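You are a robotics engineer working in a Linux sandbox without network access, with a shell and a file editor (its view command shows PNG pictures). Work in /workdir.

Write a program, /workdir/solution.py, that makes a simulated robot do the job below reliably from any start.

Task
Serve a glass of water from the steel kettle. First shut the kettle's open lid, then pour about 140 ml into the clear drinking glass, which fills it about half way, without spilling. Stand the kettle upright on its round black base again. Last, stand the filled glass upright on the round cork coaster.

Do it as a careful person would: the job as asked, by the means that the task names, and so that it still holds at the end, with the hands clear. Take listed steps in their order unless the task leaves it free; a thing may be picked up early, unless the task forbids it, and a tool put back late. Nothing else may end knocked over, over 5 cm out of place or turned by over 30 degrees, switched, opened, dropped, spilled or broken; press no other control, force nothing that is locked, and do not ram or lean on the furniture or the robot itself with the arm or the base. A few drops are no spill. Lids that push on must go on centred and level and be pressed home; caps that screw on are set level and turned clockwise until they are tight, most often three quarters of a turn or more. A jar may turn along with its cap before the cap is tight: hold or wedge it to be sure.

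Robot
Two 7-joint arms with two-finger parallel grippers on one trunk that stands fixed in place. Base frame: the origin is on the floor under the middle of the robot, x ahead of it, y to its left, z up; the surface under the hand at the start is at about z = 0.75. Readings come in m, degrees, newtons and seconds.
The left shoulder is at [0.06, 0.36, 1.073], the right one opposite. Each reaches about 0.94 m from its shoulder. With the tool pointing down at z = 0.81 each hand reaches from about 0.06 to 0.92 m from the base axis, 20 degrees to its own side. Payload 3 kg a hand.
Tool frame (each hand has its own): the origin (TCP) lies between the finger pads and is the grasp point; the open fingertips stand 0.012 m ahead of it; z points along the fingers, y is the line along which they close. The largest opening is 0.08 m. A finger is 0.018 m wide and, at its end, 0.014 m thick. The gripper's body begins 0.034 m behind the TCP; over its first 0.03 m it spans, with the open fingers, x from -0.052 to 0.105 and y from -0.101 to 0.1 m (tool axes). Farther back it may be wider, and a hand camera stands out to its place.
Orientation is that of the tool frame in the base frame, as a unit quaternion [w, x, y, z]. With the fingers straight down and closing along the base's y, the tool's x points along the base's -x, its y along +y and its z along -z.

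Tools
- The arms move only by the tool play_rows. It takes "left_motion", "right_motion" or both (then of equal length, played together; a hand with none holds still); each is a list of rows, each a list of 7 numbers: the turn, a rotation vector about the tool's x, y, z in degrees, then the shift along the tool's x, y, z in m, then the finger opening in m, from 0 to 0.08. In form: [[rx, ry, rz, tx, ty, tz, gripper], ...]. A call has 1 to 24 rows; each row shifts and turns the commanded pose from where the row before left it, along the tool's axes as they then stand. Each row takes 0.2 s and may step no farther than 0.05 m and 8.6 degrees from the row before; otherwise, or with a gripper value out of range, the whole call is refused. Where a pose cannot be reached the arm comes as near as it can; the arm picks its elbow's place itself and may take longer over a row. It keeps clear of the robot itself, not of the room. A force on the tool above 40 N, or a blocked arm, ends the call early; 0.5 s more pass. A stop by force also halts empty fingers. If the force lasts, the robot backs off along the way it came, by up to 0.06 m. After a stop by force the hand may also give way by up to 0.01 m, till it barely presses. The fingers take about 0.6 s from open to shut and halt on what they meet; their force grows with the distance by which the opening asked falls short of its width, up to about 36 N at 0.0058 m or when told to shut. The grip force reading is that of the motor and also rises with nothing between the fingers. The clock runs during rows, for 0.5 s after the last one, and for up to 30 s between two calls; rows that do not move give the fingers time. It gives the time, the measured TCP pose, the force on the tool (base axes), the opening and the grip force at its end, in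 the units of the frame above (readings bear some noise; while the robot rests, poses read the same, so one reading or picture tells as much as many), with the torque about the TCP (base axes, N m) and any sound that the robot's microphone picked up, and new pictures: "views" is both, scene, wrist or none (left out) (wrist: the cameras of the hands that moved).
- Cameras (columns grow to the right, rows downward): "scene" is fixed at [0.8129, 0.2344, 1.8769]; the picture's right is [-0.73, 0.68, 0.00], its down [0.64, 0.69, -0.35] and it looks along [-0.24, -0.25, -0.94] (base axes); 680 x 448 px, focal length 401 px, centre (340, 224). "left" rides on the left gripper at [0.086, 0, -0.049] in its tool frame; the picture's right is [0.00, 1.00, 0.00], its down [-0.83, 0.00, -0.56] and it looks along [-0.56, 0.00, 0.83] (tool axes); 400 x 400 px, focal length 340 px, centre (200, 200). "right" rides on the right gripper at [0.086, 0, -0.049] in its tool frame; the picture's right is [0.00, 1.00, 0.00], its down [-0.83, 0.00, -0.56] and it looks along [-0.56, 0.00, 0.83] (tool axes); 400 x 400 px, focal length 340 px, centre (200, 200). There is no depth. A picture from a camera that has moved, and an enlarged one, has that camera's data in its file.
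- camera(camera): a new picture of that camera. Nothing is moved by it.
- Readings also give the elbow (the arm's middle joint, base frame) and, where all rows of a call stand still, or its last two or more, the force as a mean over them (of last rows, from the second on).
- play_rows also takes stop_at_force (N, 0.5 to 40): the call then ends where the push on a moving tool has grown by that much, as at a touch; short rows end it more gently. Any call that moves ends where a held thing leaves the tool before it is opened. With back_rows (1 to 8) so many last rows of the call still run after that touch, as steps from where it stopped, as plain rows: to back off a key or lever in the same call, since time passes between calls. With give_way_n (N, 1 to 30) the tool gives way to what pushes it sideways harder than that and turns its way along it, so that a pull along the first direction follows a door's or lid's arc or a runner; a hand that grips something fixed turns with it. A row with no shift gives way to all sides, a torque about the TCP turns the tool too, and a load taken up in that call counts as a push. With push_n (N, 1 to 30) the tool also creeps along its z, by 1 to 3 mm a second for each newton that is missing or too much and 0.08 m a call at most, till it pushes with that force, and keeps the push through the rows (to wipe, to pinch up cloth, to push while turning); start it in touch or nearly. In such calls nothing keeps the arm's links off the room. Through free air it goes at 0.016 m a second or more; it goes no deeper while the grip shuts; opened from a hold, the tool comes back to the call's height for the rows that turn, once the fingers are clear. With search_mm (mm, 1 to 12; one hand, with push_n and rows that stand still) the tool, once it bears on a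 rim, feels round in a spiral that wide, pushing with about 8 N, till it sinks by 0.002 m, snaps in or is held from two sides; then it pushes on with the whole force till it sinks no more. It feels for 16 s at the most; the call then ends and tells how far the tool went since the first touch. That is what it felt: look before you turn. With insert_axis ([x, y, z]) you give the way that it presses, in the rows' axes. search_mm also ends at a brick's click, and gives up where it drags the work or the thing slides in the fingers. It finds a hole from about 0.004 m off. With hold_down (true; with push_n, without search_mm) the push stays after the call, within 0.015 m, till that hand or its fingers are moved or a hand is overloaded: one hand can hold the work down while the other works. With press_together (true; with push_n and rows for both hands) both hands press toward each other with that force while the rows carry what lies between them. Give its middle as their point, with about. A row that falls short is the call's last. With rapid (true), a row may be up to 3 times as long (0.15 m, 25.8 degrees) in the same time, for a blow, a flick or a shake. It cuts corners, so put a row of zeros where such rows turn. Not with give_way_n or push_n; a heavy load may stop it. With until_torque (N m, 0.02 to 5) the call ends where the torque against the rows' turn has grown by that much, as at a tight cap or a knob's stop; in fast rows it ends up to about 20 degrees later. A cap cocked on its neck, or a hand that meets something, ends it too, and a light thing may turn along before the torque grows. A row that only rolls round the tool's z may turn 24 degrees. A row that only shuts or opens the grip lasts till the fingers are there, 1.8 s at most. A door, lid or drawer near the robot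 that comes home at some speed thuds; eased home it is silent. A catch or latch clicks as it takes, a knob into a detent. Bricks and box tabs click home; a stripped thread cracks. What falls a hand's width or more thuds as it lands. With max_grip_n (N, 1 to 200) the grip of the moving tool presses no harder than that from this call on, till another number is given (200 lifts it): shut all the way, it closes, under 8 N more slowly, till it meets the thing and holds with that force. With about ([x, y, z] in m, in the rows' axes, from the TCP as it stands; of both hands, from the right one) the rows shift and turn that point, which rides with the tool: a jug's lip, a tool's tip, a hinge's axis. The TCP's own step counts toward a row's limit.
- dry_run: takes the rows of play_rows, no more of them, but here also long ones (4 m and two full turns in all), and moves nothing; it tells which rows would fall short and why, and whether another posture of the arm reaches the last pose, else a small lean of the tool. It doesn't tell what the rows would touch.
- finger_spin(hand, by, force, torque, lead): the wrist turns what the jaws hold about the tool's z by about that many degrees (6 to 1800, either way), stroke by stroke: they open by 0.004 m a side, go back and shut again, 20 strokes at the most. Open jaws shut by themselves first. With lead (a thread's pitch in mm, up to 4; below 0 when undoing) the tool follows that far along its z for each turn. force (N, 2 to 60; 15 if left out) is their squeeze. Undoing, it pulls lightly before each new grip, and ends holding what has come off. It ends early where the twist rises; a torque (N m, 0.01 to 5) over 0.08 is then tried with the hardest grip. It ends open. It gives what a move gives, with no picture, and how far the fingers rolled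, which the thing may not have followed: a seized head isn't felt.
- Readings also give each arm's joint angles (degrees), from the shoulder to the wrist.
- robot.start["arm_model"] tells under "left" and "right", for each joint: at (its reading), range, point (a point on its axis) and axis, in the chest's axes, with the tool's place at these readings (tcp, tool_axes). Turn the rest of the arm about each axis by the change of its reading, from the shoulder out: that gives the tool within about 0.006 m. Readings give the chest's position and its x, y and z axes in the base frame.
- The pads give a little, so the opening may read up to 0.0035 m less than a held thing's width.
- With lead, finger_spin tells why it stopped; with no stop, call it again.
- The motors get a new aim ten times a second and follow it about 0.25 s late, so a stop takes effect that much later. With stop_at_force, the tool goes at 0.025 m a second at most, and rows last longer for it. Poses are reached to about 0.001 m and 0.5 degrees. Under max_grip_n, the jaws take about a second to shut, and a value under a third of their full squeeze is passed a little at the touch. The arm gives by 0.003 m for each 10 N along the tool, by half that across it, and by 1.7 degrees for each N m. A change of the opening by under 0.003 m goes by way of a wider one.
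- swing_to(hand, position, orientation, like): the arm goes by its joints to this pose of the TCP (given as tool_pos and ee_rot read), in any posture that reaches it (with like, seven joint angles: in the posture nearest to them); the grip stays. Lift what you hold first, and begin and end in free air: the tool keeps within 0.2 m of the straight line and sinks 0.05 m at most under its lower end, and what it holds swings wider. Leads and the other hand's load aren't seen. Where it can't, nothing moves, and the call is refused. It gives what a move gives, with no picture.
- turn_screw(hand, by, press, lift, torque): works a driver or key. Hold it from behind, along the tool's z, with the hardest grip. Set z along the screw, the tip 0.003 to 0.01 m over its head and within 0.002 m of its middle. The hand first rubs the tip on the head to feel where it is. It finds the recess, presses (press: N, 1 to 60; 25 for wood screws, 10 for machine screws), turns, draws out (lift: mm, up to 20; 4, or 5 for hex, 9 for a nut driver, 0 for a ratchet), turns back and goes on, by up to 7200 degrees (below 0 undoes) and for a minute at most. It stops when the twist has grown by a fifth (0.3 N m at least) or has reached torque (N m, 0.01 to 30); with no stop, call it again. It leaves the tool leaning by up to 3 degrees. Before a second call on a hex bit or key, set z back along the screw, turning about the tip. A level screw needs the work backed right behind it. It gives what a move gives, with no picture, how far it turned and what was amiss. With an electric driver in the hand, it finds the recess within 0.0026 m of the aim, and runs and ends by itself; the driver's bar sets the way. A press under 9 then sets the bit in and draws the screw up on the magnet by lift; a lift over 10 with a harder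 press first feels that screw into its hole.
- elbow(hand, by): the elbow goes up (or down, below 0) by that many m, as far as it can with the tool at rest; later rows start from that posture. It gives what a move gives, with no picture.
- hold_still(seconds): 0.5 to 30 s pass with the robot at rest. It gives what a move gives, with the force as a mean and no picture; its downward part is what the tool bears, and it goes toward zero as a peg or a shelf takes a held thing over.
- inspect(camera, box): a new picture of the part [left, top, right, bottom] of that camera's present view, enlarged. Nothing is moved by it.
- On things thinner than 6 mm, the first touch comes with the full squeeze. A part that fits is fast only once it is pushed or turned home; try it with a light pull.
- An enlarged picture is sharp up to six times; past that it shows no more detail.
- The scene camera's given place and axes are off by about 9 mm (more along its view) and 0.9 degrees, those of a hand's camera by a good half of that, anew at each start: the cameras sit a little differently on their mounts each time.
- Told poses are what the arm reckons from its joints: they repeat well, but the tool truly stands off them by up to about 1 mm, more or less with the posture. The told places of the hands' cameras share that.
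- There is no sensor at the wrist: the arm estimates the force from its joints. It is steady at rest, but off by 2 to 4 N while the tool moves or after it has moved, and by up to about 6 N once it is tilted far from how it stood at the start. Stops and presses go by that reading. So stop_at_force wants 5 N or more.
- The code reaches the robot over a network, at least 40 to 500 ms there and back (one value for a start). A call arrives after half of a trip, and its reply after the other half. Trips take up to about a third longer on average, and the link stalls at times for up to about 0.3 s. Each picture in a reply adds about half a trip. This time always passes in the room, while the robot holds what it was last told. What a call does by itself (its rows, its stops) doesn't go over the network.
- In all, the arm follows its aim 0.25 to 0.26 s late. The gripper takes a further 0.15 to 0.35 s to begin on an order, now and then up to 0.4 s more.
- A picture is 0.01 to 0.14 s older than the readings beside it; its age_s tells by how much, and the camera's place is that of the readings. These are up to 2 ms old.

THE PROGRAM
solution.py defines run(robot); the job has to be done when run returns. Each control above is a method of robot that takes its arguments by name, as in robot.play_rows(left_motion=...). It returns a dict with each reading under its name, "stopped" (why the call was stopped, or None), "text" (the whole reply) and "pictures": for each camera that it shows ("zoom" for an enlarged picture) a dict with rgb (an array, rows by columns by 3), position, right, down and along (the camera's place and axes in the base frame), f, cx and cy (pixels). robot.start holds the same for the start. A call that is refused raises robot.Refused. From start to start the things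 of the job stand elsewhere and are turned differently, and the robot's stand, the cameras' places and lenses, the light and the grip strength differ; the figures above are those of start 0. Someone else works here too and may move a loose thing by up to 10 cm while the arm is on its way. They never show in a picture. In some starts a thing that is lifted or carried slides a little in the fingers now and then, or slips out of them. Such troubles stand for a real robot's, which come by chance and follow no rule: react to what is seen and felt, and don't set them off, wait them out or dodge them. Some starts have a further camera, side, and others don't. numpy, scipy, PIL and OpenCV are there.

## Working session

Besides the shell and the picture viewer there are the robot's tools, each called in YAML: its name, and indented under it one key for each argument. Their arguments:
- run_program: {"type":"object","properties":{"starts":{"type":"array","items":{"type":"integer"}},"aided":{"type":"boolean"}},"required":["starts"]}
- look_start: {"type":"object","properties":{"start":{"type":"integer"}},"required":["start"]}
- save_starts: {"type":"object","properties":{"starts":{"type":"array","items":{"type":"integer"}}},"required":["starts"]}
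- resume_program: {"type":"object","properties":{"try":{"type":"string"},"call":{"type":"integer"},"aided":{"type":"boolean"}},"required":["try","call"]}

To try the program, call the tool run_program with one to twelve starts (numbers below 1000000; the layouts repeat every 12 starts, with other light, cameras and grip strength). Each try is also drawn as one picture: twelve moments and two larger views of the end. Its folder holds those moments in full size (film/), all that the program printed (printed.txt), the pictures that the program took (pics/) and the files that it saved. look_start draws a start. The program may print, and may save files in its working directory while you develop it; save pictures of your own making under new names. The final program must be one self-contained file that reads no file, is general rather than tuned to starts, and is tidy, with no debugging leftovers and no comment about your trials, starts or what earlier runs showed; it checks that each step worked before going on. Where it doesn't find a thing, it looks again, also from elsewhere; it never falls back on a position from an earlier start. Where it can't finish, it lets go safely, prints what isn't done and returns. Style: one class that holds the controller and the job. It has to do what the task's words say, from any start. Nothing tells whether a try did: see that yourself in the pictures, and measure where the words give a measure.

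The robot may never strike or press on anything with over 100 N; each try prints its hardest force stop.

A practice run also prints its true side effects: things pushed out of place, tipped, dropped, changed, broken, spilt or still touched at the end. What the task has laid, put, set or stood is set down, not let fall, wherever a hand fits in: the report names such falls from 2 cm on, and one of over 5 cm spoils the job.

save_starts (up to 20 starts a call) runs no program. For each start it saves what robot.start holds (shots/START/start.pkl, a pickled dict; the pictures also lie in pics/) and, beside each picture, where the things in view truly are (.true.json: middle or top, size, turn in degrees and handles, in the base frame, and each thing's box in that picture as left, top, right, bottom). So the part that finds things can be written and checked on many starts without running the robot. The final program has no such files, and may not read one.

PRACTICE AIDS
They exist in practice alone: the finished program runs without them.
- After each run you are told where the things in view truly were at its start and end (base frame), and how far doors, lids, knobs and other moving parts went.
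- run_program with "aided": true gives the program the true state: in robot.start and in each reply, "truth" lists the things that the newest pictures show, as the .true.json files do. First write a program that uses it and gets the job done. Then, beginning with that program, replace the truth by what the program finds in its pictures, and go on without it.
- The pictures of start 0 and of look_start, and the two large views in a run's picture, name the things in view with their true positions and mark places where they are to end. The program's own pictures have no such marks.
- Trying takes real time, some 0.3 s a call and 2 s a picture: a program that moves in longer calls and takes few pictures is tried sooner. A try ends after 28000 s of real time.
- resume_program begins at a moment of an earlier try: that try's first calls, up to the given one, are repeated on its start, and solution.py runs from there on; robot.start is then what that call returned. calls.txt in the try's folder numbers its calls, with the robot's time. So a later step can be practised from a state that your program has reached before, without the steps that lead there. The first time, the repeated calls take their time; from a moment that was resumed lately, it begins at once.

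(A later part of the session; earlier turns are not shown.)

run_program:
  starts: [0,3,8,24,25,26,27,28,29,30,31,35]
  aided: true

```text
start 0: the program ran to its end; ended at 219 s after 153 calls; force stops 0; side effects: none; picture: runs/020_start0/film.png
truly, at the start (base frame, m): kettle lid middle [0.832, 0.051, 0.996], turned to 79.9 degrees (shut 0.0, open 80.0); kettle middle [0.832, 0.058, 0.858], turned -93.0 degrees; glass middle [0.755, 0.38, 0.8], turned 98.0 degrees; coaster top [0.35, -0.117, 0.756], turned 128.0 degrees; wall socket switch middle [0.419, 0.591, 1.076], turned to 0.0 degrees (shut 0.0, open 14.0); kettle switch middle [0.828, -0.016, 0.947], turned to 0.0 degrees (shut 0.0, open 14.0); spray bottle middle [0.665, -0.186, 0.853], turned -165.0 degrees; coiled cord middle [0.773, 0.541, 1.014]; red cloth middle [0.682, -0.081, 0.761], its own corners [[0.625, -0.136, 0.756], [0.609, -0.124, 0.757], [0.744, -0.121, 0.759], [0.758, -0.114, 0.756]], 43% lying open; tray middle [0.71, -0.117, 0.759], turned -93.0 degrees
truly, at the end (base frame, m): kettle lid middle [0.83, 0.086, 0.942], turned to -0.0 degrees (shut 0.0, open 80.0); kettle middle [0.83, 0.059, 0.858], turned -90.0 degrees; glass middle [0.35, -0.119, 0.806], turned 114.0 degrees; wall socket switch middle [0.419, 0.591, 1.076], turned to 0.0 degrees (shut 0.0, open 14.0)
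truly, parts that move: kettle lid turns from 0 (shut) to 80 (open) degrees: 79.9 at the start, -0 to 79.9 on the way, -0 at the end; wall socket switch turns from 0 (shut) to 14 (open) degrees: 0 at the start, 0 to 0 on the way, 0 at the end; kettle switch turns from 0 (shut) to 14 (open) degrees: 0 at the start, 0 to 0 on the way, 0 at the end; spray trigger turns from 0 (shut) to 20 (open) degrees: -0 at the start, -0 to -0 on the way, -0 at the end; kettle socket switch turns from 0 (shut) to 14 (open) degrees: 14 at the start, 14 to 14 on the way, 14 at the end; left desk drawer slides from 0 (shut) to 350 (open) mm: 0 at the start, 0 to 0 on the way, 0 at the end; middle desk drawer slides from 0 (shut) to 350 (open) mm: 0 at the start, 0 to 0 on the way, 0 at the end
Served about 144 ml.
t 218.6 real 1114

start 3: the program ran to its end; ended at 189 s after 133 calls; force stops 0; side effects: none; picture: runs/020_start3/film.png
truly, at the start (base frame, m): kettle lid middle [0.782, 0.001, 0.996], turned to 79.9 degrees (shut 0.0, open 80.0); kettle middle [0.782, 0.008, 0.858], turned -93.0 degrees; glass middle [0.503, 0.398, 0.8], turned 148.0 degrees; coaster top [0.367, 0.161, 0.756], turned 43.0 degrees; wall socket switch middle [0.369, 0.541, 1.076], turned to 0.0 degrees (shut 0.0, open 14.0); spray trigger middle [0.636, -0.23, 0.917], turned to -0.0 degrees (shut 0.0, open 20.0); kettle switch middle [0.778, -0.066, 0.947], turned to 0.0 degrees (shut 0.0, open 14.0); hair dryer lead middle [0.723, 0.542, 1.217]; hair dryer middle [0.76, 0.474, 1.168], turned -89.0 degrees; coiled cord middle [0.723, 0.491, 1.014]; spray bottle middle [0.615, -0.236, 0.853], turned -165.0 degrees; red cloth middle [0.632, -0.131, 0.761], its own corners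 [[0.575, -0.186, 0.756], [0.559, -0.174, 0.757], [0.694, -0.171, 0.759], [0.708, -0.164, 0.756]], 43% lying open; tray middle [0.66, -0.167, 0.759], turned -93.0 degrees; kettle base middle [0.784, 0.035, 0.762], turned -93.0 degrees
truly, at the end (base frame, m): kettle lid middle [0.781, 0.039, 0.942], turned to -0.0 degrees (shut 0.0, open 80.0); kettle middle [0.779, 0.012, 0.858], turned -93.0 degrees; glass middle [0.365, 0.161, 0.806], turned 119.0 degrees; coaster top [0.367, 0.161, 0.756], turned 43.0 degrees; wall socket switch middle [0.369, 0.541, 1.076], turned to 0.0 degrees (shut 0.0, open 14.0); hair dryer lead middle [0.723, 0.542, 1.217]; hair dryer middle [0.76, 0.474, 1.168], turned -89.0 degrees
truly, parts that move: kettle lid turns from 0 (shut) to 80 (open) degrees: 79.9 at the start, -0 to 79.9 on the way, -0 at the end; wall socket switch turns from 0 (shut) to 14 (open) degrees: 0 at the start, 0 to 0 on the way, 0 at the end; spray trigger turns from 0 (shut) to 20 (open) degrees: -0 at the start, -0 to -0 on the way, -0 at the end; kettle switch turns from 0 (shut) to 14 (open) degrees: 0 at the start, 0 to 0 on the way, 0 at the end; kettle socket switch turns from 0 (shut) to 14 (open) degrees: 14 at the start, 14 to 14 on the way, 14 at the end; left desk drawer slides from 0 (shut) to 350 (open) mm: 0 at the start, 0 to 0 on the way, 0 at the end
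Served about 150 ml.
t 189.3 real 1060

start 8: the program ran to its end; ended at 177 s after 136 calls; force stops 0; side effects: none; picture: runs/020_start8/film.png
truly, at the start (base frame, m): kettle lid middle [0.832, 0.001, 0.996], turned to 79.9 degrees (shut 0.0, open 80.0); kettle middle [0.832, 0.008, 0.858], turned -93.0 degrees; glass middle [0.755, 0.3, 0.8], turned 35.0 degrees; coaster top [0.464, -0.107, 0.756], turned 115.0 degrees; spray trigger middle [0.686, -0.23, 0.917], turned to -0.0 degrees (shut 0.0, open 20.0); kettle switch middle [0.828, -0.066, 0.947], turned to 0.0 degrees (shut 0.0, open 14.0); hair dryer middle [0.81, 0.474, 1.168], turned -89.0 degrees; hair dryer lead middle [0.773, 0.542, 1.217]; spray bottle middle [0.665, -0.236, 0.853], turned -165.0 degrees; coiled cord middle [0.773, 0.491, 1.014]
truly, at the end (base frame, m): kettle lid middle [0.832, 0.036, 0.942], turned to -0.0 degrees (shut 0.0, open 80.0); kettle middle [0.833, 0.009, 0.858], turned -89.0 degrees; glass middle [0.466, -0.109, 0.806], turned 35.0 degrees; coaster top [0.464, -0.107, 0.756], turned 115.0 degrees
truly, parts that move: kettle lid turns from 0 (shut) to 80 (open) degrees: 79.9 at the start, -0 to 79.9 on the way, -0 at the end; spray trigger turns from 0 (shut) to 20 (open) degrees: -0 at the start, -0 to -0 on the way, -0 at the end; kettle switch turns from 0 (shut) to 14 (open) degrees: 0 at the start, 0 to 0 on the way, 0 at the end; kettle socket switch turns from 0 (shut) to 14 (open) degrees: 14 at the start, 14 to 14 on the way, 14 at the end; left desk drawer slides from 0 (shut) to 350 (open) mm: 0 at the start, 0 to 0 on the way, 0 at the end; middle desk drawer slides from 0 (shut) to 350 (open) mm: 0 at the start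, 0 to 0 on the way, 0 at the end
Served about 149 ml.
t 176.6 real 1001

start 24: the program ran to its end; ended at 184 s after 136 calls; force stops 0; side effects: none; picture: runs/020_start24/film.png
truly, at the start (base frame, m): kettle lid middle [0.832, 0.051, 0.996], turned to 79.9 degrees (shut 0.0, open 80.0); kettle middle [0.832, 0.058, 0.858], turned -93.0 degrees; glass middle [0.755, 0.38, 0.8], turned 98.0 degrees; coaster top [0.35, -0.117, 0.756], turned 128.0 degrees; hair dryer lead middle [0.773, 0.592, 1.217]; hair dryer middle [0.81, 0.524, 1.168], turned -89.0 degrees; coiled cord middle [0.773, 0.541, 1.014]; kettle switch middle [0.828, -0.016, 0.947], turned to 0.0 degrees (shut 0.0, open 14.0); spray bottle middle [0.665, -0.186, 0.853], turned -165.0 degrees; red cloth middle [0.682, -0.081, 0.761], its own corners [[0.625, -0.136, 0.756], [0.609, -0.124, 0.757], [0.744, -0.121, 0.759], [0.758, -0.114, 0.756]], 43% lying open; tray middle [0.71, -0.117, 0.759], turned -93.0 degrees
truly, at the end (base frame, m): kettle lid middle [0.835, 0.086, 0.942], turned to -0.0 degrees (shut 0.0, open 80.0); kettle middle [0.835, 0.059, 0.858], turned -90.0 degrees; glass middle [0.353, -0.119, 0.806], turned 98.0 degrees; coaster top [0.35, -0.117, 0.756], turned 128.0 degrees; wall socket switch middle [0.419, 0.591, 1.076], turned to 0.0 degrees (shut 0.0, open 14.0)
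truly, parts that move: kettle lid turns from 0 (shut) to 80 (open) degrees: 79.9 at the start, -0 to 79.9 on the way, -0 at the end; kettle switch turns from 0 (shut) to 14 (open) degrees: 0 at the start, 0 to 0 on the way, 0 at the end; spray trigger turns from 0 (shut) to 20 (open) degrees: -0 at the start, -0 to -0 on the way, -0 at the end; kettle socket switch turns from 0 (shut) to 14 (open) degrees: 14 at the start, 14 to 14 on the way, 14 at the end; left desk drawer slides from 0 (shut) to 350 (open) mm: 0 at the start, 0 to 0 on the way, 0 at the end; middle desk drawer slides from 0 (shut) to 350 (open) mm: 0 at the start, 0 to 0 on the way, 0 at the end; wall socket switch turns from 0 (shut) to 14 (open) degrees: 0 at the start, 0 to 0 on the way, 0 at the end
Served about 148 ml.
t 183.8 real 1059

start 25: the program ran to its end; ended at 183 s after 132 calls; force stops 0; side effects: none; picture: runs/020_start25/film.png
truly, at the start (base frame, m): kettle lid middle [0.882, 0.001, 0.996], turned to 79.9 degrees (shut 0.0, open 80.0); kettle middle [0.882, 0.008, 0.858], turned -93.0 degrees; glass middle [0.576, -0.026, 0.8], turned 12.0 degrees; coaster top [0.399, 0.196, 0.756], turned -74.0 degrees; hair dryer middle [0.86, 0.474, 1.168], turned -89.0 degrees; hair dryer lead middle [0.823, 0.542, 1.217]; spray trigger middle [0.736, -0.23, 0.917], turned to -0.0 degrees (shut 0.0, open 20.0); coiled cord middle [0.823, 0.491, 1.014]; spray bottle middle [0.715, -0.236, 0.853], turned -165.0 degrees
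truly, at the end (base frame, m): kettle lid middle [0.884, 0.04, 0.942], turned to -0.0 degrees (shut 0.0, open 80.0); kettle middle [0.883, 0.013, 0.858], turned -92.0 degrees; glass middle [0.395, 0.196, 0.806], turned 11.0 degrees; wall socket switch middle [0.469, 0.541, 1.076], turned to 0.0 degrees (shut 0.0, open 14.0)
truly, parts that move: kettle lid turns from 0 (shut) to 80 (open) degrees: 79.9 at the start, -0 to 79.9 on the way, -0 at the end; spray trigger turns from 0 (shut) to 20 (open) degrees: -0 at the start, -0 to -0 on the way, -0 at the end; kettle switch turns from 0 (shut) to 14 (open) degrees: 0 at the start, 0 to 0 on the way, 0 at the end; kettle socket switch turns from 0 (shut) to 14 (open) degrees: 14 at the start, 14 to 14 on the way, 14 at the end; left desk drawer slides from 0 (shut) to 350 (open) mm: 0 at the start, 0 to 0 on the way, 0 at the end; middle desk drawer slides from 0 (shut) to 350 (open) mm: 0 at the start, 0 to 0 on the way, 0 at the end; wall socket switch turns from 0 (shut) to 14 (open) degrees: 0 at the start, 0 to 0 on the way, 0 at the end
Served about 142 ml.
t 182.9 real 1024

start 26: the program ran to its end; ended at 203 s after 148 calls; force stops 0; side effects: none; picture: runs/020_start26/film.png
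truly, at the start (base frame, m): kettle lid middle [0.832, 0.051, 0.996], turned to 79.9 degrees (shut 0.0, open 80.0); kettle middle [0.832, 0.058, 0.858], turned -93.0 degrees; glass middle [0.577, 0.441, 0.8], turned 5.0 degrees; coaster top [0.519, 0.217, 0.756], turned -155.0 degrees; spray trigger middle [0.686, -0.18, 0.917], turned to -0.0 degrees (shut 0.0, open 20.0); kettle switch middle [0.828, -0.016, 0.947], turned to 0.0 degrees (shut 0.0, open 14.0); spray bottle middle [0.665, -0.186, 0.853], turned -165.0 degrees; hair dryer middle [0.81, 0.524, 1.168], turned -89.0 degrees; coiled cord middle [0.773, 0.541, 1.014]; red cloth middle [0.682, -0.081, 0.761], its own corners [[0.625, -0.136, 0.756], [0.609, -0.124, 0.757], [0.744, -0.121, 0.759], [0.758, -0.114, 0.756]], 43% lying open; coaster middle [0.519, 0.217, 0.753], turned -155.0 degrees; tray middle [0.71, -0.117, 0.759], turned -93.0 degrees
truly, at the end (base frame, m): kettle lid middle [0.833, 0.09, 0.942], turned to -0.0 degrees (shut 0.0, open 80.0); kettle middle [0.832, 0.063, 0.858], turned -92.0 degrees; glass middle [0.519, 0.22, 0.806], turned 10.0 degrees
truly, parts that move: kettle lid turns from 0 (shut) to 80 (open) degrees: 79.9 at the start, -0 to 79.9 on the way, -0 at the end; spray trigger turns from 0 (shut) to 20 (open) degrees: -0 at the start, -0 to -0 on the way, -0 at the end; kettle switch turns from 0 (shut) to 14 (open) degrees: 0 at the start, 0 to 0 on the way, 0 at the end; kettle socket switch turns from 0 (shut) to 14 (open) degrees: 14 at the start, 14 to 14 on the way, 14 at the end; left desk drawer slides from 0 (shut) to 350 (open) mm: 0 at the start, 0 to 0 on the way, 0 at the end
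Served about 142 ml.
t 203.0 real 1029

start 27: the program ran to its end; ended at 185 s after 140 calls; force stops 0; side effects: none; picture: runs/020_start27/film.png
truly, at the start (base frame, m): kettle lid middle [0.782, 0.001, 0.996], turned to 79.9 degrees (shut 0.0, open 80.0); kettle middle [0.782, 0.008, 0.858], turned -93.0 degrees; glass middle [0.503, 0.398, 0.8], turned 148.0 degrees; coaster top [0.367, 0.161, 0.756], turned 43.0 degrees; spray trigger middle [0.636, -0.23, 0.917], turned to -0.0 degrees (shut 0.0, open 20.0); kettle switch middle [0.778, -0.066, 0.947], turned to 0.0 degrees (shut 0.0, open 14.0); wall socket switch middle [0.369, 0.541, 1.076], turned to 0.0 degrees (shut 0.0, open 14.0); spray bottle middle [0.615, -0.236, 0.853], turned -165.0 degrees; hair dryer middle [0.76, 0.474, 1.168], turned -89.0 degrees; red cloth middle [0.632, -0.131, 0.761], its own corners [[0.575, -0.186, 0.756], [0.559, -0.174, 0.757], [0.694, -0.171, 0.759], [0.708, -0.164, 0.756]], 43% lying open; hair dryer lead middle [0.723, 0.542, 1.217]; tray middle [0.66, -0.167, 0.759], turned -93.0 degrees; coiled cord middle [0.723, 0.491, 1.014]
truly, at the end (base frame, m): kettle lid middle [0.782, 0.038, 0.942], turned to -0.0 degrees (shut 0.0, open 80.0); kettle middle [0.782, 0.011, 0.858], turned -90.0 degrees; glass middle [0.368, 0.164, 0.806], turned 120.0 degrees; wall socket switch middle [0.369, 0.541, 1.076], turned to 0.0 degrees (shut 0.0, open 14.0); hair dryer lead middle [0.723, 0.542, 1.217]; hair dryer middle [0.76, 0.474, 1.168], turned -89.0 degrees
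truly, parts that move: kettle lid turns from 0 (shut) to 80 (open) degrees: 79.9 at the start, -0 to 79.9 on the way, -0 at the end; spray trigger turns from 0 (shut) to 20 (open) degrees: -0 at the start, -0 to -0 on the way, -0 at the end; kettle switch turns from 0 (shut) to 14 (open) degrees: 0 at the start, 0 to 0 on the way, 0 at the end; wall socket switch turns from 0 (shut) to 14 (open) degrees: 0 at the start, 0 to 0 on the way, 0 at the end; kettle socket switch turns from 0 (shut) to 14 (open) degrees: 14 at the start, 14 to 14 on the way, 14 at the end
Served about 143 ml.
t 184.4 real 1042

start 28: the program ran to its end; ended at 203 s after 167 calls; force stops 0; side effects: none; picture: runs/020_start28/film.png
truly, at the start (base frame, m): kettle lid middle [0.832, 0.001, 0.996], turned to 79.9 degrees (shut 0.0, open 80.0); kettle middle [0.832, 0.008, 0.858], turned -93.0 degrees; glass middle [0.46, 0.268, 0.8], turned 42.0 degrees; coaster top [0.362, 0.011, 0.756], turned -163.0 degrees; spray trigger middle [0.686, -0.23, 0.917], turned to -0.0 degrees (shut 0.0, open 20.0)
truly, at the end (base frame, m): kettle lid middle [0.832, 0.04, 0.942], turned to -0.0 degrees (shut 0.0, open 80.0); kettle middle [0.832, 0.013, 0.858], turned -91.0 degrees; glass middle [0.361, 0.014, 0.806], turned 58.0 degrees
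truly, parts that move: kettle lid turns from 0 (shut) to 80 (open) degrees: 79.9 at the start, -0 to 79.9 on the way, -0 at the end; spray trigger turns from 0 (shut) to 20 (open) degrees: -0 at the start, -0 to -0 on the way, -0 at the end; kettle switch turns from 0 (shut) to 14 (open) degrees: 0 at the start, 0 to 0 on the way, 0 at the end; kettle socket switch turns from 0 (shut) to 14 (open) degrees: 14 at the start, 14 to 14 on the way, 14 at the end; left desk drawer slides from 0 (shut) to 350 (open) mm: 0 at the start, 0 to 0 on the way, 0 at the end
Served about 157 ml.
t 203.2 real 1123

start 29: the program ran to its end; ended at 210 s after 154 calls; force stops 0; side effects: none; picture: runs/020_start29/film.png
truly, at the start (base frame, m): kettle lid middle [0.882, 0.001, 0.996], turned to 79.9 degrees (shut 0.0, open 80.0); kettle middle [0.882, 0.008, 0.858], turned -93.0 degrees; glass middle [0.496, 0.009, 0.8], turned 168.0 degrees; coaster top [0.462, -0.205, 0.756], turned 145.0 degrees; spray trigger middle [0.736, -0.23, 0.917], turned to -0.0 degrees (shut 0.0, open 20.0); kettle switch middle [0.878, -0.066, 0.947], turned to 0.0 degrees (shut 0.0, open 14.0); spray bottle middle [0.715, -0.236, 0.853], turned -165.0 degrees
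truly, at the end (base frame, m): kettle lid middle [0.885, 0.033, 0.942], turned to -0.0 degrees (shut 0.0, open 80.0); kettle middle [0.884, 0.006, 0.858], turned -92.0 degrees; glass middle [0.462, -0.205, 0.806], turned 169.0 degrees; coaster top [0.462, -0.205, 0.756], turned 145.0 degrees
truly, parts that move: kettle lid turns from 0 (shut) to 80 (open) degrees: 79.9 at the start, -0 to 79.9 on the way, -0 at the end; spray trigger turns from 0 (shut) to 20 (open) degrees: -0 at the start, -0 to -0 on the way, -0 at the end; kettle switch turns from 0 (shut) to 14 (open) degrees: 0 at the start, 0 to 0 on the way, 0 at the end; kettle socket switch turns from 0 (shut) to 14 (open) degrees: 14 at the start, 14 to 14 on the way, 14 at the end; left desk drawer slides from 0 (shut) to 350 (open) mm: 0 at the start, 0 to 0 on the way, 0 at the end; middle desk drawer slides from 0 (shut) to 350 (open) mm: 0 at the start, 0 to 0 on the way, 0 at the end
Served about 147 ml.
t 209.9 real 1064

start 30: the program ran to its end; ended at 172 s after 139 calls; force stops 0; side effects: none; picture: runs/020_start30/film.png
truly, at the start (base frame, m): kettle lid middle [0.882, 0.001, 0.996], turned to 79.9 degrees (shut 0.0, open 80.0); kettle middle [0.882, 0.008, 0.858], turned -93.0 degrees; glass middle [0.432, 0.281, 0.8], turned -147.0 degrees; coaster top [0.39, -0.136, 0.756], turned -8.0 degrees; spray trigger middle [0.736, -0.23, 0.917], turned to -0.0 degrees (shut 0.0, open 20.0); hair dryer middle [0.86, 0.474, 1.168], turned -89.0 degrees; coiled cord middle [0.823, 0.491, 1.014]; kettle switch middle [0.878, -0.066, 0.947], turned to 0.0 degrees (shut 0.0, open 14.0); spray bottle middle [0.715, -0.236, 0.853], turned -165.0 degrees; red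 cloth middle [0.732, -0.131, 0.761], its own corners [[0.675, -0.186, 0.756], [0.659, -0.174, 0.757], [0.794, -0.171, 0.759], [0.808, -0.164, 0.756]], 43% lying open; tray middle [0.76, -0.167, 0.759], turned -93.0 degrees
truly, at the end (base frame, m): kettle lid middle [0.882, 0.038, 0.942], turned to -0.0 degrees (shut 0.0, open 80.0); kettle middle [0.884, 0.011, 0.858], turned -86.0 degrees; glass middle [0.389, -0.137, 0.806], turned -147.0 degrees
truly, parts that move: kettle lid turns from 0 (shut) to 80 (open) degrees: 79.9 at the start, -0 to 79.9 on the way, -0 at the end; spray trigger turns from 0 (shut) to 20 (open) degrees: -0 at the start, -0 to -0 on the way, -0 at the end; kettle switch turns from 0 (shut) to 14 (open) degrees: 0 at the start, 0 to 0 on the way, 0 at the end; kettle socket switch turns from 0 (shut) to 14 (open) degrees: 14 at the start, 14 to 14 on the way, 14 at the end; left desk drawer slides from 0 (shut) to 350 (open) mm: 0 at the start, 0 to 0 on the way, 0 at the end; middle desk drawer slides from 0 (shut) to 350 (open) mm: 0 at the start, 0 to 0 on the way, 0 at the end
Served about 147 ml.
t 172.3 real 1028

start 31: the program ran to its end; ended at 173 s after 138 calls; force stops 0; side effects: none; picture: runs/020_start31/film.png
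truly, at the start (base frame, m): kettle lid middle [0.832, 0.001, 0.996], turned to 79.9 degrees (shut 0.0, open 80.0); kettle middle [0.832, 0.008, 0.858], turned -93.0 degrees; glass middle [0.464, 0.186, 0.8], turned 104.0 degrees; coaster top [0.432, -0.272, 0.756], turned -36.0 degrees; coiled cord middle [0.773, 0.491, 1.014]; spray trigger middle [0.686, -0.23, 0.917], turned to -0.0 degrees (shut 0.0, open 20.0); kettle switch middle [0.828, -0.066, 0.947], turned to 0.0 degrees (shut 0.0, open 14.0); spray bottle middle [0.665, -0.236, 0.853], turned -165.0 degrees
truly, at the end (base frame, m): kettle lid middle [0.834, 0.04, 0.942], turned to -0.0 degrees (shut 0.0, open 80.0); kettle middle [0.833, 0.013, 0.858], turned -93.0 degrees; glass middle [0.431, -0.272, 0.806], turned 104.0 degrees
truly, parts that move: kettle lid turns from 0 (shut) to 80 (open) degrees: 79.9 at the start, -0 to 79.9 on the way, -0 at the end; spray trigger turns from 0 (shut) to 20 (open) degrees: -0 at the start, -0 to -0 on the way, -0 at the end; kettle switch turns from 0 (shut) to 14 (open) degrees: 0 at the start, 0 to 0 on the way, 0 at the end; kettle socket switch turns from 0 (shut) to 14 (open) degrees: 14 at the start, 14 to 14 on the way, 14 at the end; left desk drawer slides from 0 (shut) to 350 (open) mm: 0 at the start, 0 to 0 on the way, 0 at the end
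Served about 147 ml.
t 173.4 real 982

start 35: the program ran to its end; ended at 207 s after 165 calls; force stops 0; side effects: none; picture: runs/020_start35/film.png
truly, at the start (base frame, m): kettle lid middle [0.832, 0.001, 0.996], turned to 79.9 degrees (shut 0.0, open 80.0); kettle middle [0.832, 0.008, 0.858], turned -93.0 degrees; glass middle [0.639, 0.432, 0.8], turned -120.0 degrees; coaster top [0.39, 0.104, 0.756], turned 172.0 degrees; wall socket switch middle [0.419, 0.541, 1.076], turned to 0.0 degrees (shut 0.0, open 14.0); spray trigger middle [0.686, -0.23, 0.917], turned to -0.0 degrees (shut 0.0, open 20.0); kettle switch middle [0.828, -0.066, 0.947], turned to 0.0 degrees (shut 0.0, open 14.0); spray bottle middle [0.665, -0.236, 0.853], turned -165.0 degrees; coiled cord middle [0.773, 0.491, 1.014]; red cloth middle [0.682, -0.131, 0.761], its own corners [[0.625, -0.186, 0.756], [0.609, -0.174, 0.757], [0.744, -0.171, 0.759], [0.758, -0.164, 0.756]], 43% lying open; tray middle [0.71, -0.167, 0.759], turned -93.0 degrees
truly, at the end (base frame, m): kettle lid middle [0.832, 0.04, 0.942], turned to -0.0 degrees (shut 0.0, open 80.0); kettle middle [0.831, 0.013, 0.858], turned -91.0 degrees; glass middle [0.388, 0.105, 0.806], turned -104.0 degrees; wall socket switch middle [0.419, 0.541, 1.076], turned to 0.0 degrees (shut 0.0, open 14.0)
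truly, parts that move: kettle lid turns from 0 (shut) to 80 (open) degrees: 79.9 at the start, -0 to 79.9 on the way, -0 at the end; wall socket switch turns from 0 (shut) to 14 (open) degrees: 0 at the start, 0 to 0 on the way, 0 at the end; spray trigger turns from 0 (shut) to 20 (open) degrees: -0 at the start, -0 to -0 on the way, -0 at the end; kettle switch turns from 0 (shut) to 14 (open) degrees: 0 at the start, 0 to 0 on the way, 0 at the end; kettle socket switch turns from 0 (shut) to 14 (open) degrees: 14 at the start, 14 to 14 on the way, 14 at the end; left desk drawer slides from 0 (shut) to 350 (open) mm: 0 at the start, 0 to 0 on the way, 0 at the end
Served about 146 ml.
t 207.3 real 1047
```

```bash
cd /workdir && python summ.py 020 | cut -c1-260; for s in 0 3 8 24 25 26 27 28 29 30 31 35; do echo "== $s"; grep water_in runs/020_start$s/trace.txt | awk '{printf "%.0f ", $3}'; echo; done
```

```text
020_start0 ml [23, 67, 97, 125, 142, 143]
    glass w |75.5 75.5 77.3 |76.2 76.2 76.2 76.2 76.2 |76.2 76.2 76.2 76.2 76.2 76.2 76.2 76.2 76.2 76.2 76.2
    lip in hand 20°[ 0 -3  1] 53°[-1 -5  6]
020_start3 ml [2, 25, 51, 81, 108, 130, 146, 150]
    glass w |75.8 75.8 75.8 75.8 75.8 75.8 75.8 |76.2 76.2 76.2 76.2 76.2 76.2 76.2 76.2
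    lip in hand 20°[ 0 -1  1] 53°[-1 -1  5]
020_start8 ml [25, 48, 75, 107, 130, 143, 149]
    glass w |76.0 76.0 76.0 76.0 76.0 76.0 |76.0 76.0 76.0 76.0 76.0 76.0 76.0 76.0 76.0 76.0
    lip in hand 20°[ 0 -3  0] 52°[-1 -4  5]
020_start24 ml [27, 40, 75, 113, 128, 143, 148]
    glass w |75.4 75.4 75.4 75.4 75.4 75.4 |75.4 75.4 75.4 75.4 75.4 75.4 75.4 75.4 75.4 75.4
    lip in hand 20°[ 0 -4  2] 53°[-1 -3  6]
020_start25 ml [30, 60, 100, 120, 138, 142]
    glass w |75.9 75.9 75.9 75.9 75.9 75.9 75.9 |76.0 76.0 76.0 76.0 76.0 76.0 76.0 76.0 76.0
    lip in hand 19°[ 0 -4  3]
020_start26 ml [17, 52, 79, 110, 133, 142]
    glass w |75.1 75.1 75.1 75.1 75.1 75.1 75.1 |76.0 76.0 76.0 76.0 76.0 76.0 76.0
    lip in hand 20°[ 0 -2  1] 53°[-1 -4  6]
020_start27 ml [25, 51, 89, 121, 135, 143]
    glass w |75.7 75.7 75.7 75.7 75.7 75.7 75.7 75.7 75.7 |75.7 75.7 75.7 75.7 75.7 75.7 75.7 75.7
    lip in hand 20°[ 0 -2  1] 53°[-1 -3  6]
020_start28 ml [14, 33, 58, 97, 121, 133, 150, 157]
    glass w |76.0 76.0 76.0 76.0 76.0 |76.0 77.9 |76.0 76.0 77.6 |75.6 75.6 75.6 75.6 75.6 75.6 75.6 75.6 75.6
    lip in hand 21°[ 2 -4  1] 53°[ 0 -5  5]
020_start29 ml [34, 65, 100, 124, 143, 147]
    glass w |76.0 76.0 76.0 78.2 |76.0 76.0 76.0 76.0 |76.0 76.0 76.0 76.0 76.0 76.0 76.0 76.0 76.0 76.0 76.0 76.0
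    lip in hand 20°[ 1 -3  3] 53°[-1 -5  7]
020_start30 ml [15, 46, 77, 102, 119, 136, 147]
    glass w |75.7 75.7 75.7 75.7 75.7 75.7 |75.7 75.7 75.7 75.7 75.7 75.7 75.7 75.7 75.7 75.7 75.7
    lip in hand 19°[-1 -3  2] 52°[-2 -4  6]
020_start31 ml [23, 60, 72, 102, 126, 142, 147]
    glass w |74.5 74.5 74.5 74.5 74.5 |74.4 74.4 74.4 74.4 74.4 74.4 74.4 74.4 74.4 74.4 74.4
    lip in hand 20°[-1 -2  0] 53°[-1 -2  4] 80°[-2 -3  8]
020_start35 ml [15, 35, 62, 101, 120, 141, 145]
    glass w |75.7 75.7 72.2 |76.0 76.0 76.0 76.0 76.0 |74.5 74.5 74.5 74.5 74.5 74.5 74.5 74.5
    lip in hand 21°[ 1 -3  1] 56°[ 0 -3  5]
== 0
0 0 0 0 0 0 0 24 67 97 125 142 144 
== 3
0 0 0 0 0 0 3 25 51 81 108 131 147 150 
== 8
0 0 0 0 0 0 0 26 48 76 107 131 144 149 
== 24
0 0 0 0 0 0 0 27 41 76 113 129 143 148 
== 25
0 0 0 0 0 0 0 31 60 100 120 139 142 
== 26
0 0 0 0 0 0 0 18 52 80 111 133 142 
== 27
0 0 0 0 0 0 0 26 51 90 122 136 143 
== 28
0 0 0 0 0 0 15 34 59 97 122 133 150 157 
== 29
0 0 0 0 0 0 0 34 66 100 124 144 147 
== 30
0 0 0 0 0 0 0 15 47 77 103 119 137 147 
== 31
0 0 0 0 0 0 0 24 60 72 103 126 142 147 
== 35
0 0 0 0 0 0 15 35 63 101 121 141 146 
```

```bash
cd /workdir && cat summ.py t_s.py t_z4.py t_z.py pv.py
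```

```text
"""summary of aided trace runs: python summ.py PREFIX"""
from pv import *
sys.path.insert(0,'dev'); from lib import kpose
for path in sorted(glob.glob(f'/workdir/runs/{sys.argv[1]}*'),key=lambda p:(p.split('_')[0],int(p.split('start')[-1].split('_')[0]))):
    r=path.split('/')[-1]; D=pickle.load(open(path+'/data.pkl','rb')); L=pickle.load(open(path+'/log.pkl','rb')); T=open(path+'/trace.txt').read()
    print(r,'ml',[int(float(x)) for x in re.findall(r'water_in +([\d.]+)',T) if float(x)>0])
    ws=[]
    for l in L:
        if 'left_tool_pos' in l and any(k in l['who'] for k in('grasp_glass/grip','carry_glass','over_coaster')):
            h='left' if 'left_motion' in l['kw'] else 'right'; ws.append(('|' if 'grasp' in l['who'] else '')+'%.1f'%(1000*l[h+'_grip_width']))
    print('    glass w',' '.join(ws))
    out=[]; last=None
    for d in D:
        if d['truth'] and (d['tag'].startswith('pour') or d['tag']=='put_kettle_back') and d['read']['right_grip_width']>0.04:
            k=kpose(d)
            if k is None: continue
            O,R=k; p=np.array(d['read']['right_tool_pos']); Rt=matrix_of(d['read']['right_ee_rot'])
            lip=(R.T@R)@LIP; rel=(Rt@np.array([[-1.0,0,0],[0,0,-1],[0,-1,0]]).T).T
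            v=(rel@(O+R@LIP-p)-(LIP-HOLD))*1000
            if last is None or np.abs(v-last).max()>4: out.append('%d°%s'%(np.degrees(np.arccos(R[2,2])),v.round().astype(int))); last=v
    print('    lip in hand',' '.join(out))
from pv import *
for path in sorted(glob.glob(f'/workdir/runs/{sys.argv[1]}*')):
    r=path.split('/')[-1]; L=pickle.load(open(path+'/log.pkl','rb')); T=open(path+'/trace.txt').read()
    if 'aim_at_glass' not in T: continue
    g=[l for l in L if l['who']=='take_kettle/lift_kettle' and l['stopped']]; op=[l for l in L if l['who']=='take_kettle/lift_kettle/grip'][0]
    s=[l for l in L if l['who']=='put_kettle_back' and 'right_motion' in l['kw']][-1]
    print(r,'touch',g[0]['right_tool_pos'] if g else None,'open z',op['right_tool_pos'][2],'set',s['right_tool_pos'],'F',s['right_force'][2],
      'clarity',re.findall(r'aim_at_glass .* ([\d.]+)\)',T),'held',re.findall(r'refine_held .* ([\d.]+)\)',T),'base',re.findall(r'base_score .* ([\d.]+)\)',T),'last',re.findall(r'find_kettle .* ([\d.]+)\)',T)[-2:])
from pv import *
for r in sys.argv[1:]:
    glass,wide,Zs=pour_views(r)
    print(r,[round(water_in(v,Zs[0][1],glass)) for i,v in Zs],[round(float(side_score(v,glass[None],1.5)[0]),2) for i,v in Zs])
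from pv import *
r=sys.argv[1]; D=data(r); ims=[]
for i,d in enumerate(D):
    if d['cam']=='zoom':
        k=[t for t in d['truth'] if t['name']=='kettle']
        ims.append((dat.upright(d['pic']),'%d t%.1f tilt %s'%(i,d['read']['t'],k[0].get('tilt') if k else '')))
print(ims[0][0].shape)
sheet(ims[-int(sys.argv[2]):],4,size=400)
import glob,pickle,sys,time
import numpy as np,cv2
for f in sorted(glob.glob('/workdir/src/[12]*.py')): exec(compile(open(f).read(),f,'exec'))
import dat
from dat import sheet
np.set_printoptions(precision=4,suppress=True,linewidth=200)
RUNS=[f.split('/')[-1] for f in sorted(glob.glob('/workdir/runs/01[235]_*'))]
_C={}
def data(r):
    if r not in _C: _C[r]=dat.load(r)
    return _C[r]
def pick(r,tag,cam=None): return [d for d in data(r) if d['tag']==tag and (cam is None or d['cam']==cam)]
def toolof(r,d):
    "tool pose from the told camera pose"
    h=d['cam'] if d['cam']!='zoom' else 'left'
    s=pick(r,'start',h)[0]; p0=np.array(s['read'][h+'_tool_pos']); R0=matrix_of(s['read'][h+'_ee_rot'])
    A=lambda p:np.array([p['right'],p['down'],p['along']]).T
    R=A(d['pic'])@A(s['pic']).T@R0
    return d['pic']['position']-R@R0.T@(s['pic']['position']-p0),R
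try: MOUNT=pickle.load(open('/workdir/mount.pkl','rb'))
except Exception: MOUNT={}
def calib(r,h):
    ds=[pick(r,t,h)[0] for t in('fing0','fing0.04')]
    ws=[d['read'].get(h+'_grip_width',w) for d,w in zip(ds,(0,0.04))]
    return finger_fit([make_view(d['pic']) for d in ds],toolof(r,ds[0]),ws)
def V(r,d): return make_view(d['pic'],toolof(r,d),MOUNT[r,d['cam'] if d['cam']!='zoom' else 'left'])
def tr(r,d,name):
    D=data(r); i=[k for k,x in enumerate(D) if x is d][0]
    for x in D[i::-1]+D[i:]:
        for t in x['truth'] or []:
            if t['name']==name: return t
def draw(d,view,pts,k=1,col=(0,255,0)):
    im=cv2.resize(d['pic']['rgb'],None,fx=k,fy=k,interpolation=cv2.INTER_CUBIC)
    for u,v in project(view,pts.reshape(-1,3))*k:
        if abs(u)<5000 and abs(v)<5000: cv2.circle(im,(int(u),int(v)),1,col,-1)
    return im[::-1,::-1] if d['pic']['down'][2]>0 else im
# ---- runs made with dev/trace.py
def st(r): return pickle.load(open(glob.glob(f'/workdir/runs/{r}*/state.pkl')[0],'rb'))
def W(r,i):
    d=data(r)[i]; h=d['cam'] if d['cam']!='zoom' else 'left'
    tool=(np.array(d['read'][h+'_tool_pos']),matrix_of(d['read'][h+'_ee_rot']))
    return make_view(d['pic'],tool,st(r)['mount'][h])
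def outline_pts(view,place,axes,seated=True):
    eyes=((view['position']-place)@axes)[None,None]
    return np.vstack([place+(np.broadcast_to(p,(1,)+p.shape[-2:])[0][np.broadcast_to(w,(1,p.shape[-2]))[0]>0])@axes.T for k,p,t,w in kettle_outline(eyes,seated)])
import re
def pour_views(r):
    "zoom views of the first pour, with the glass place the program used"
    D=data(r); T=open(glob.glob(f'/workdir/runs/{r}*/trace.txt')[0]).read()
    T=T[:T.index('aim_at_glass')]; glass=np.array([float(x) for x in re.findall(r'rim_score \(\[(.*?)\]',T)[-1].split()])
    i0=[i for i,d in enumerate(D) if d['tag'].startswith('pour') and d['cam']=='left'][0]
    wide=W(r,i0); wide['axes'],q=aim_at_glass(wide,glass)
    Zs=[(i,dict(make_view(d['pic']),position=wide['position'],axes=wide['axes'])) for i,d in enumerate(D) if d['cam']=='zoom']
    return glass,wide,Zs
```

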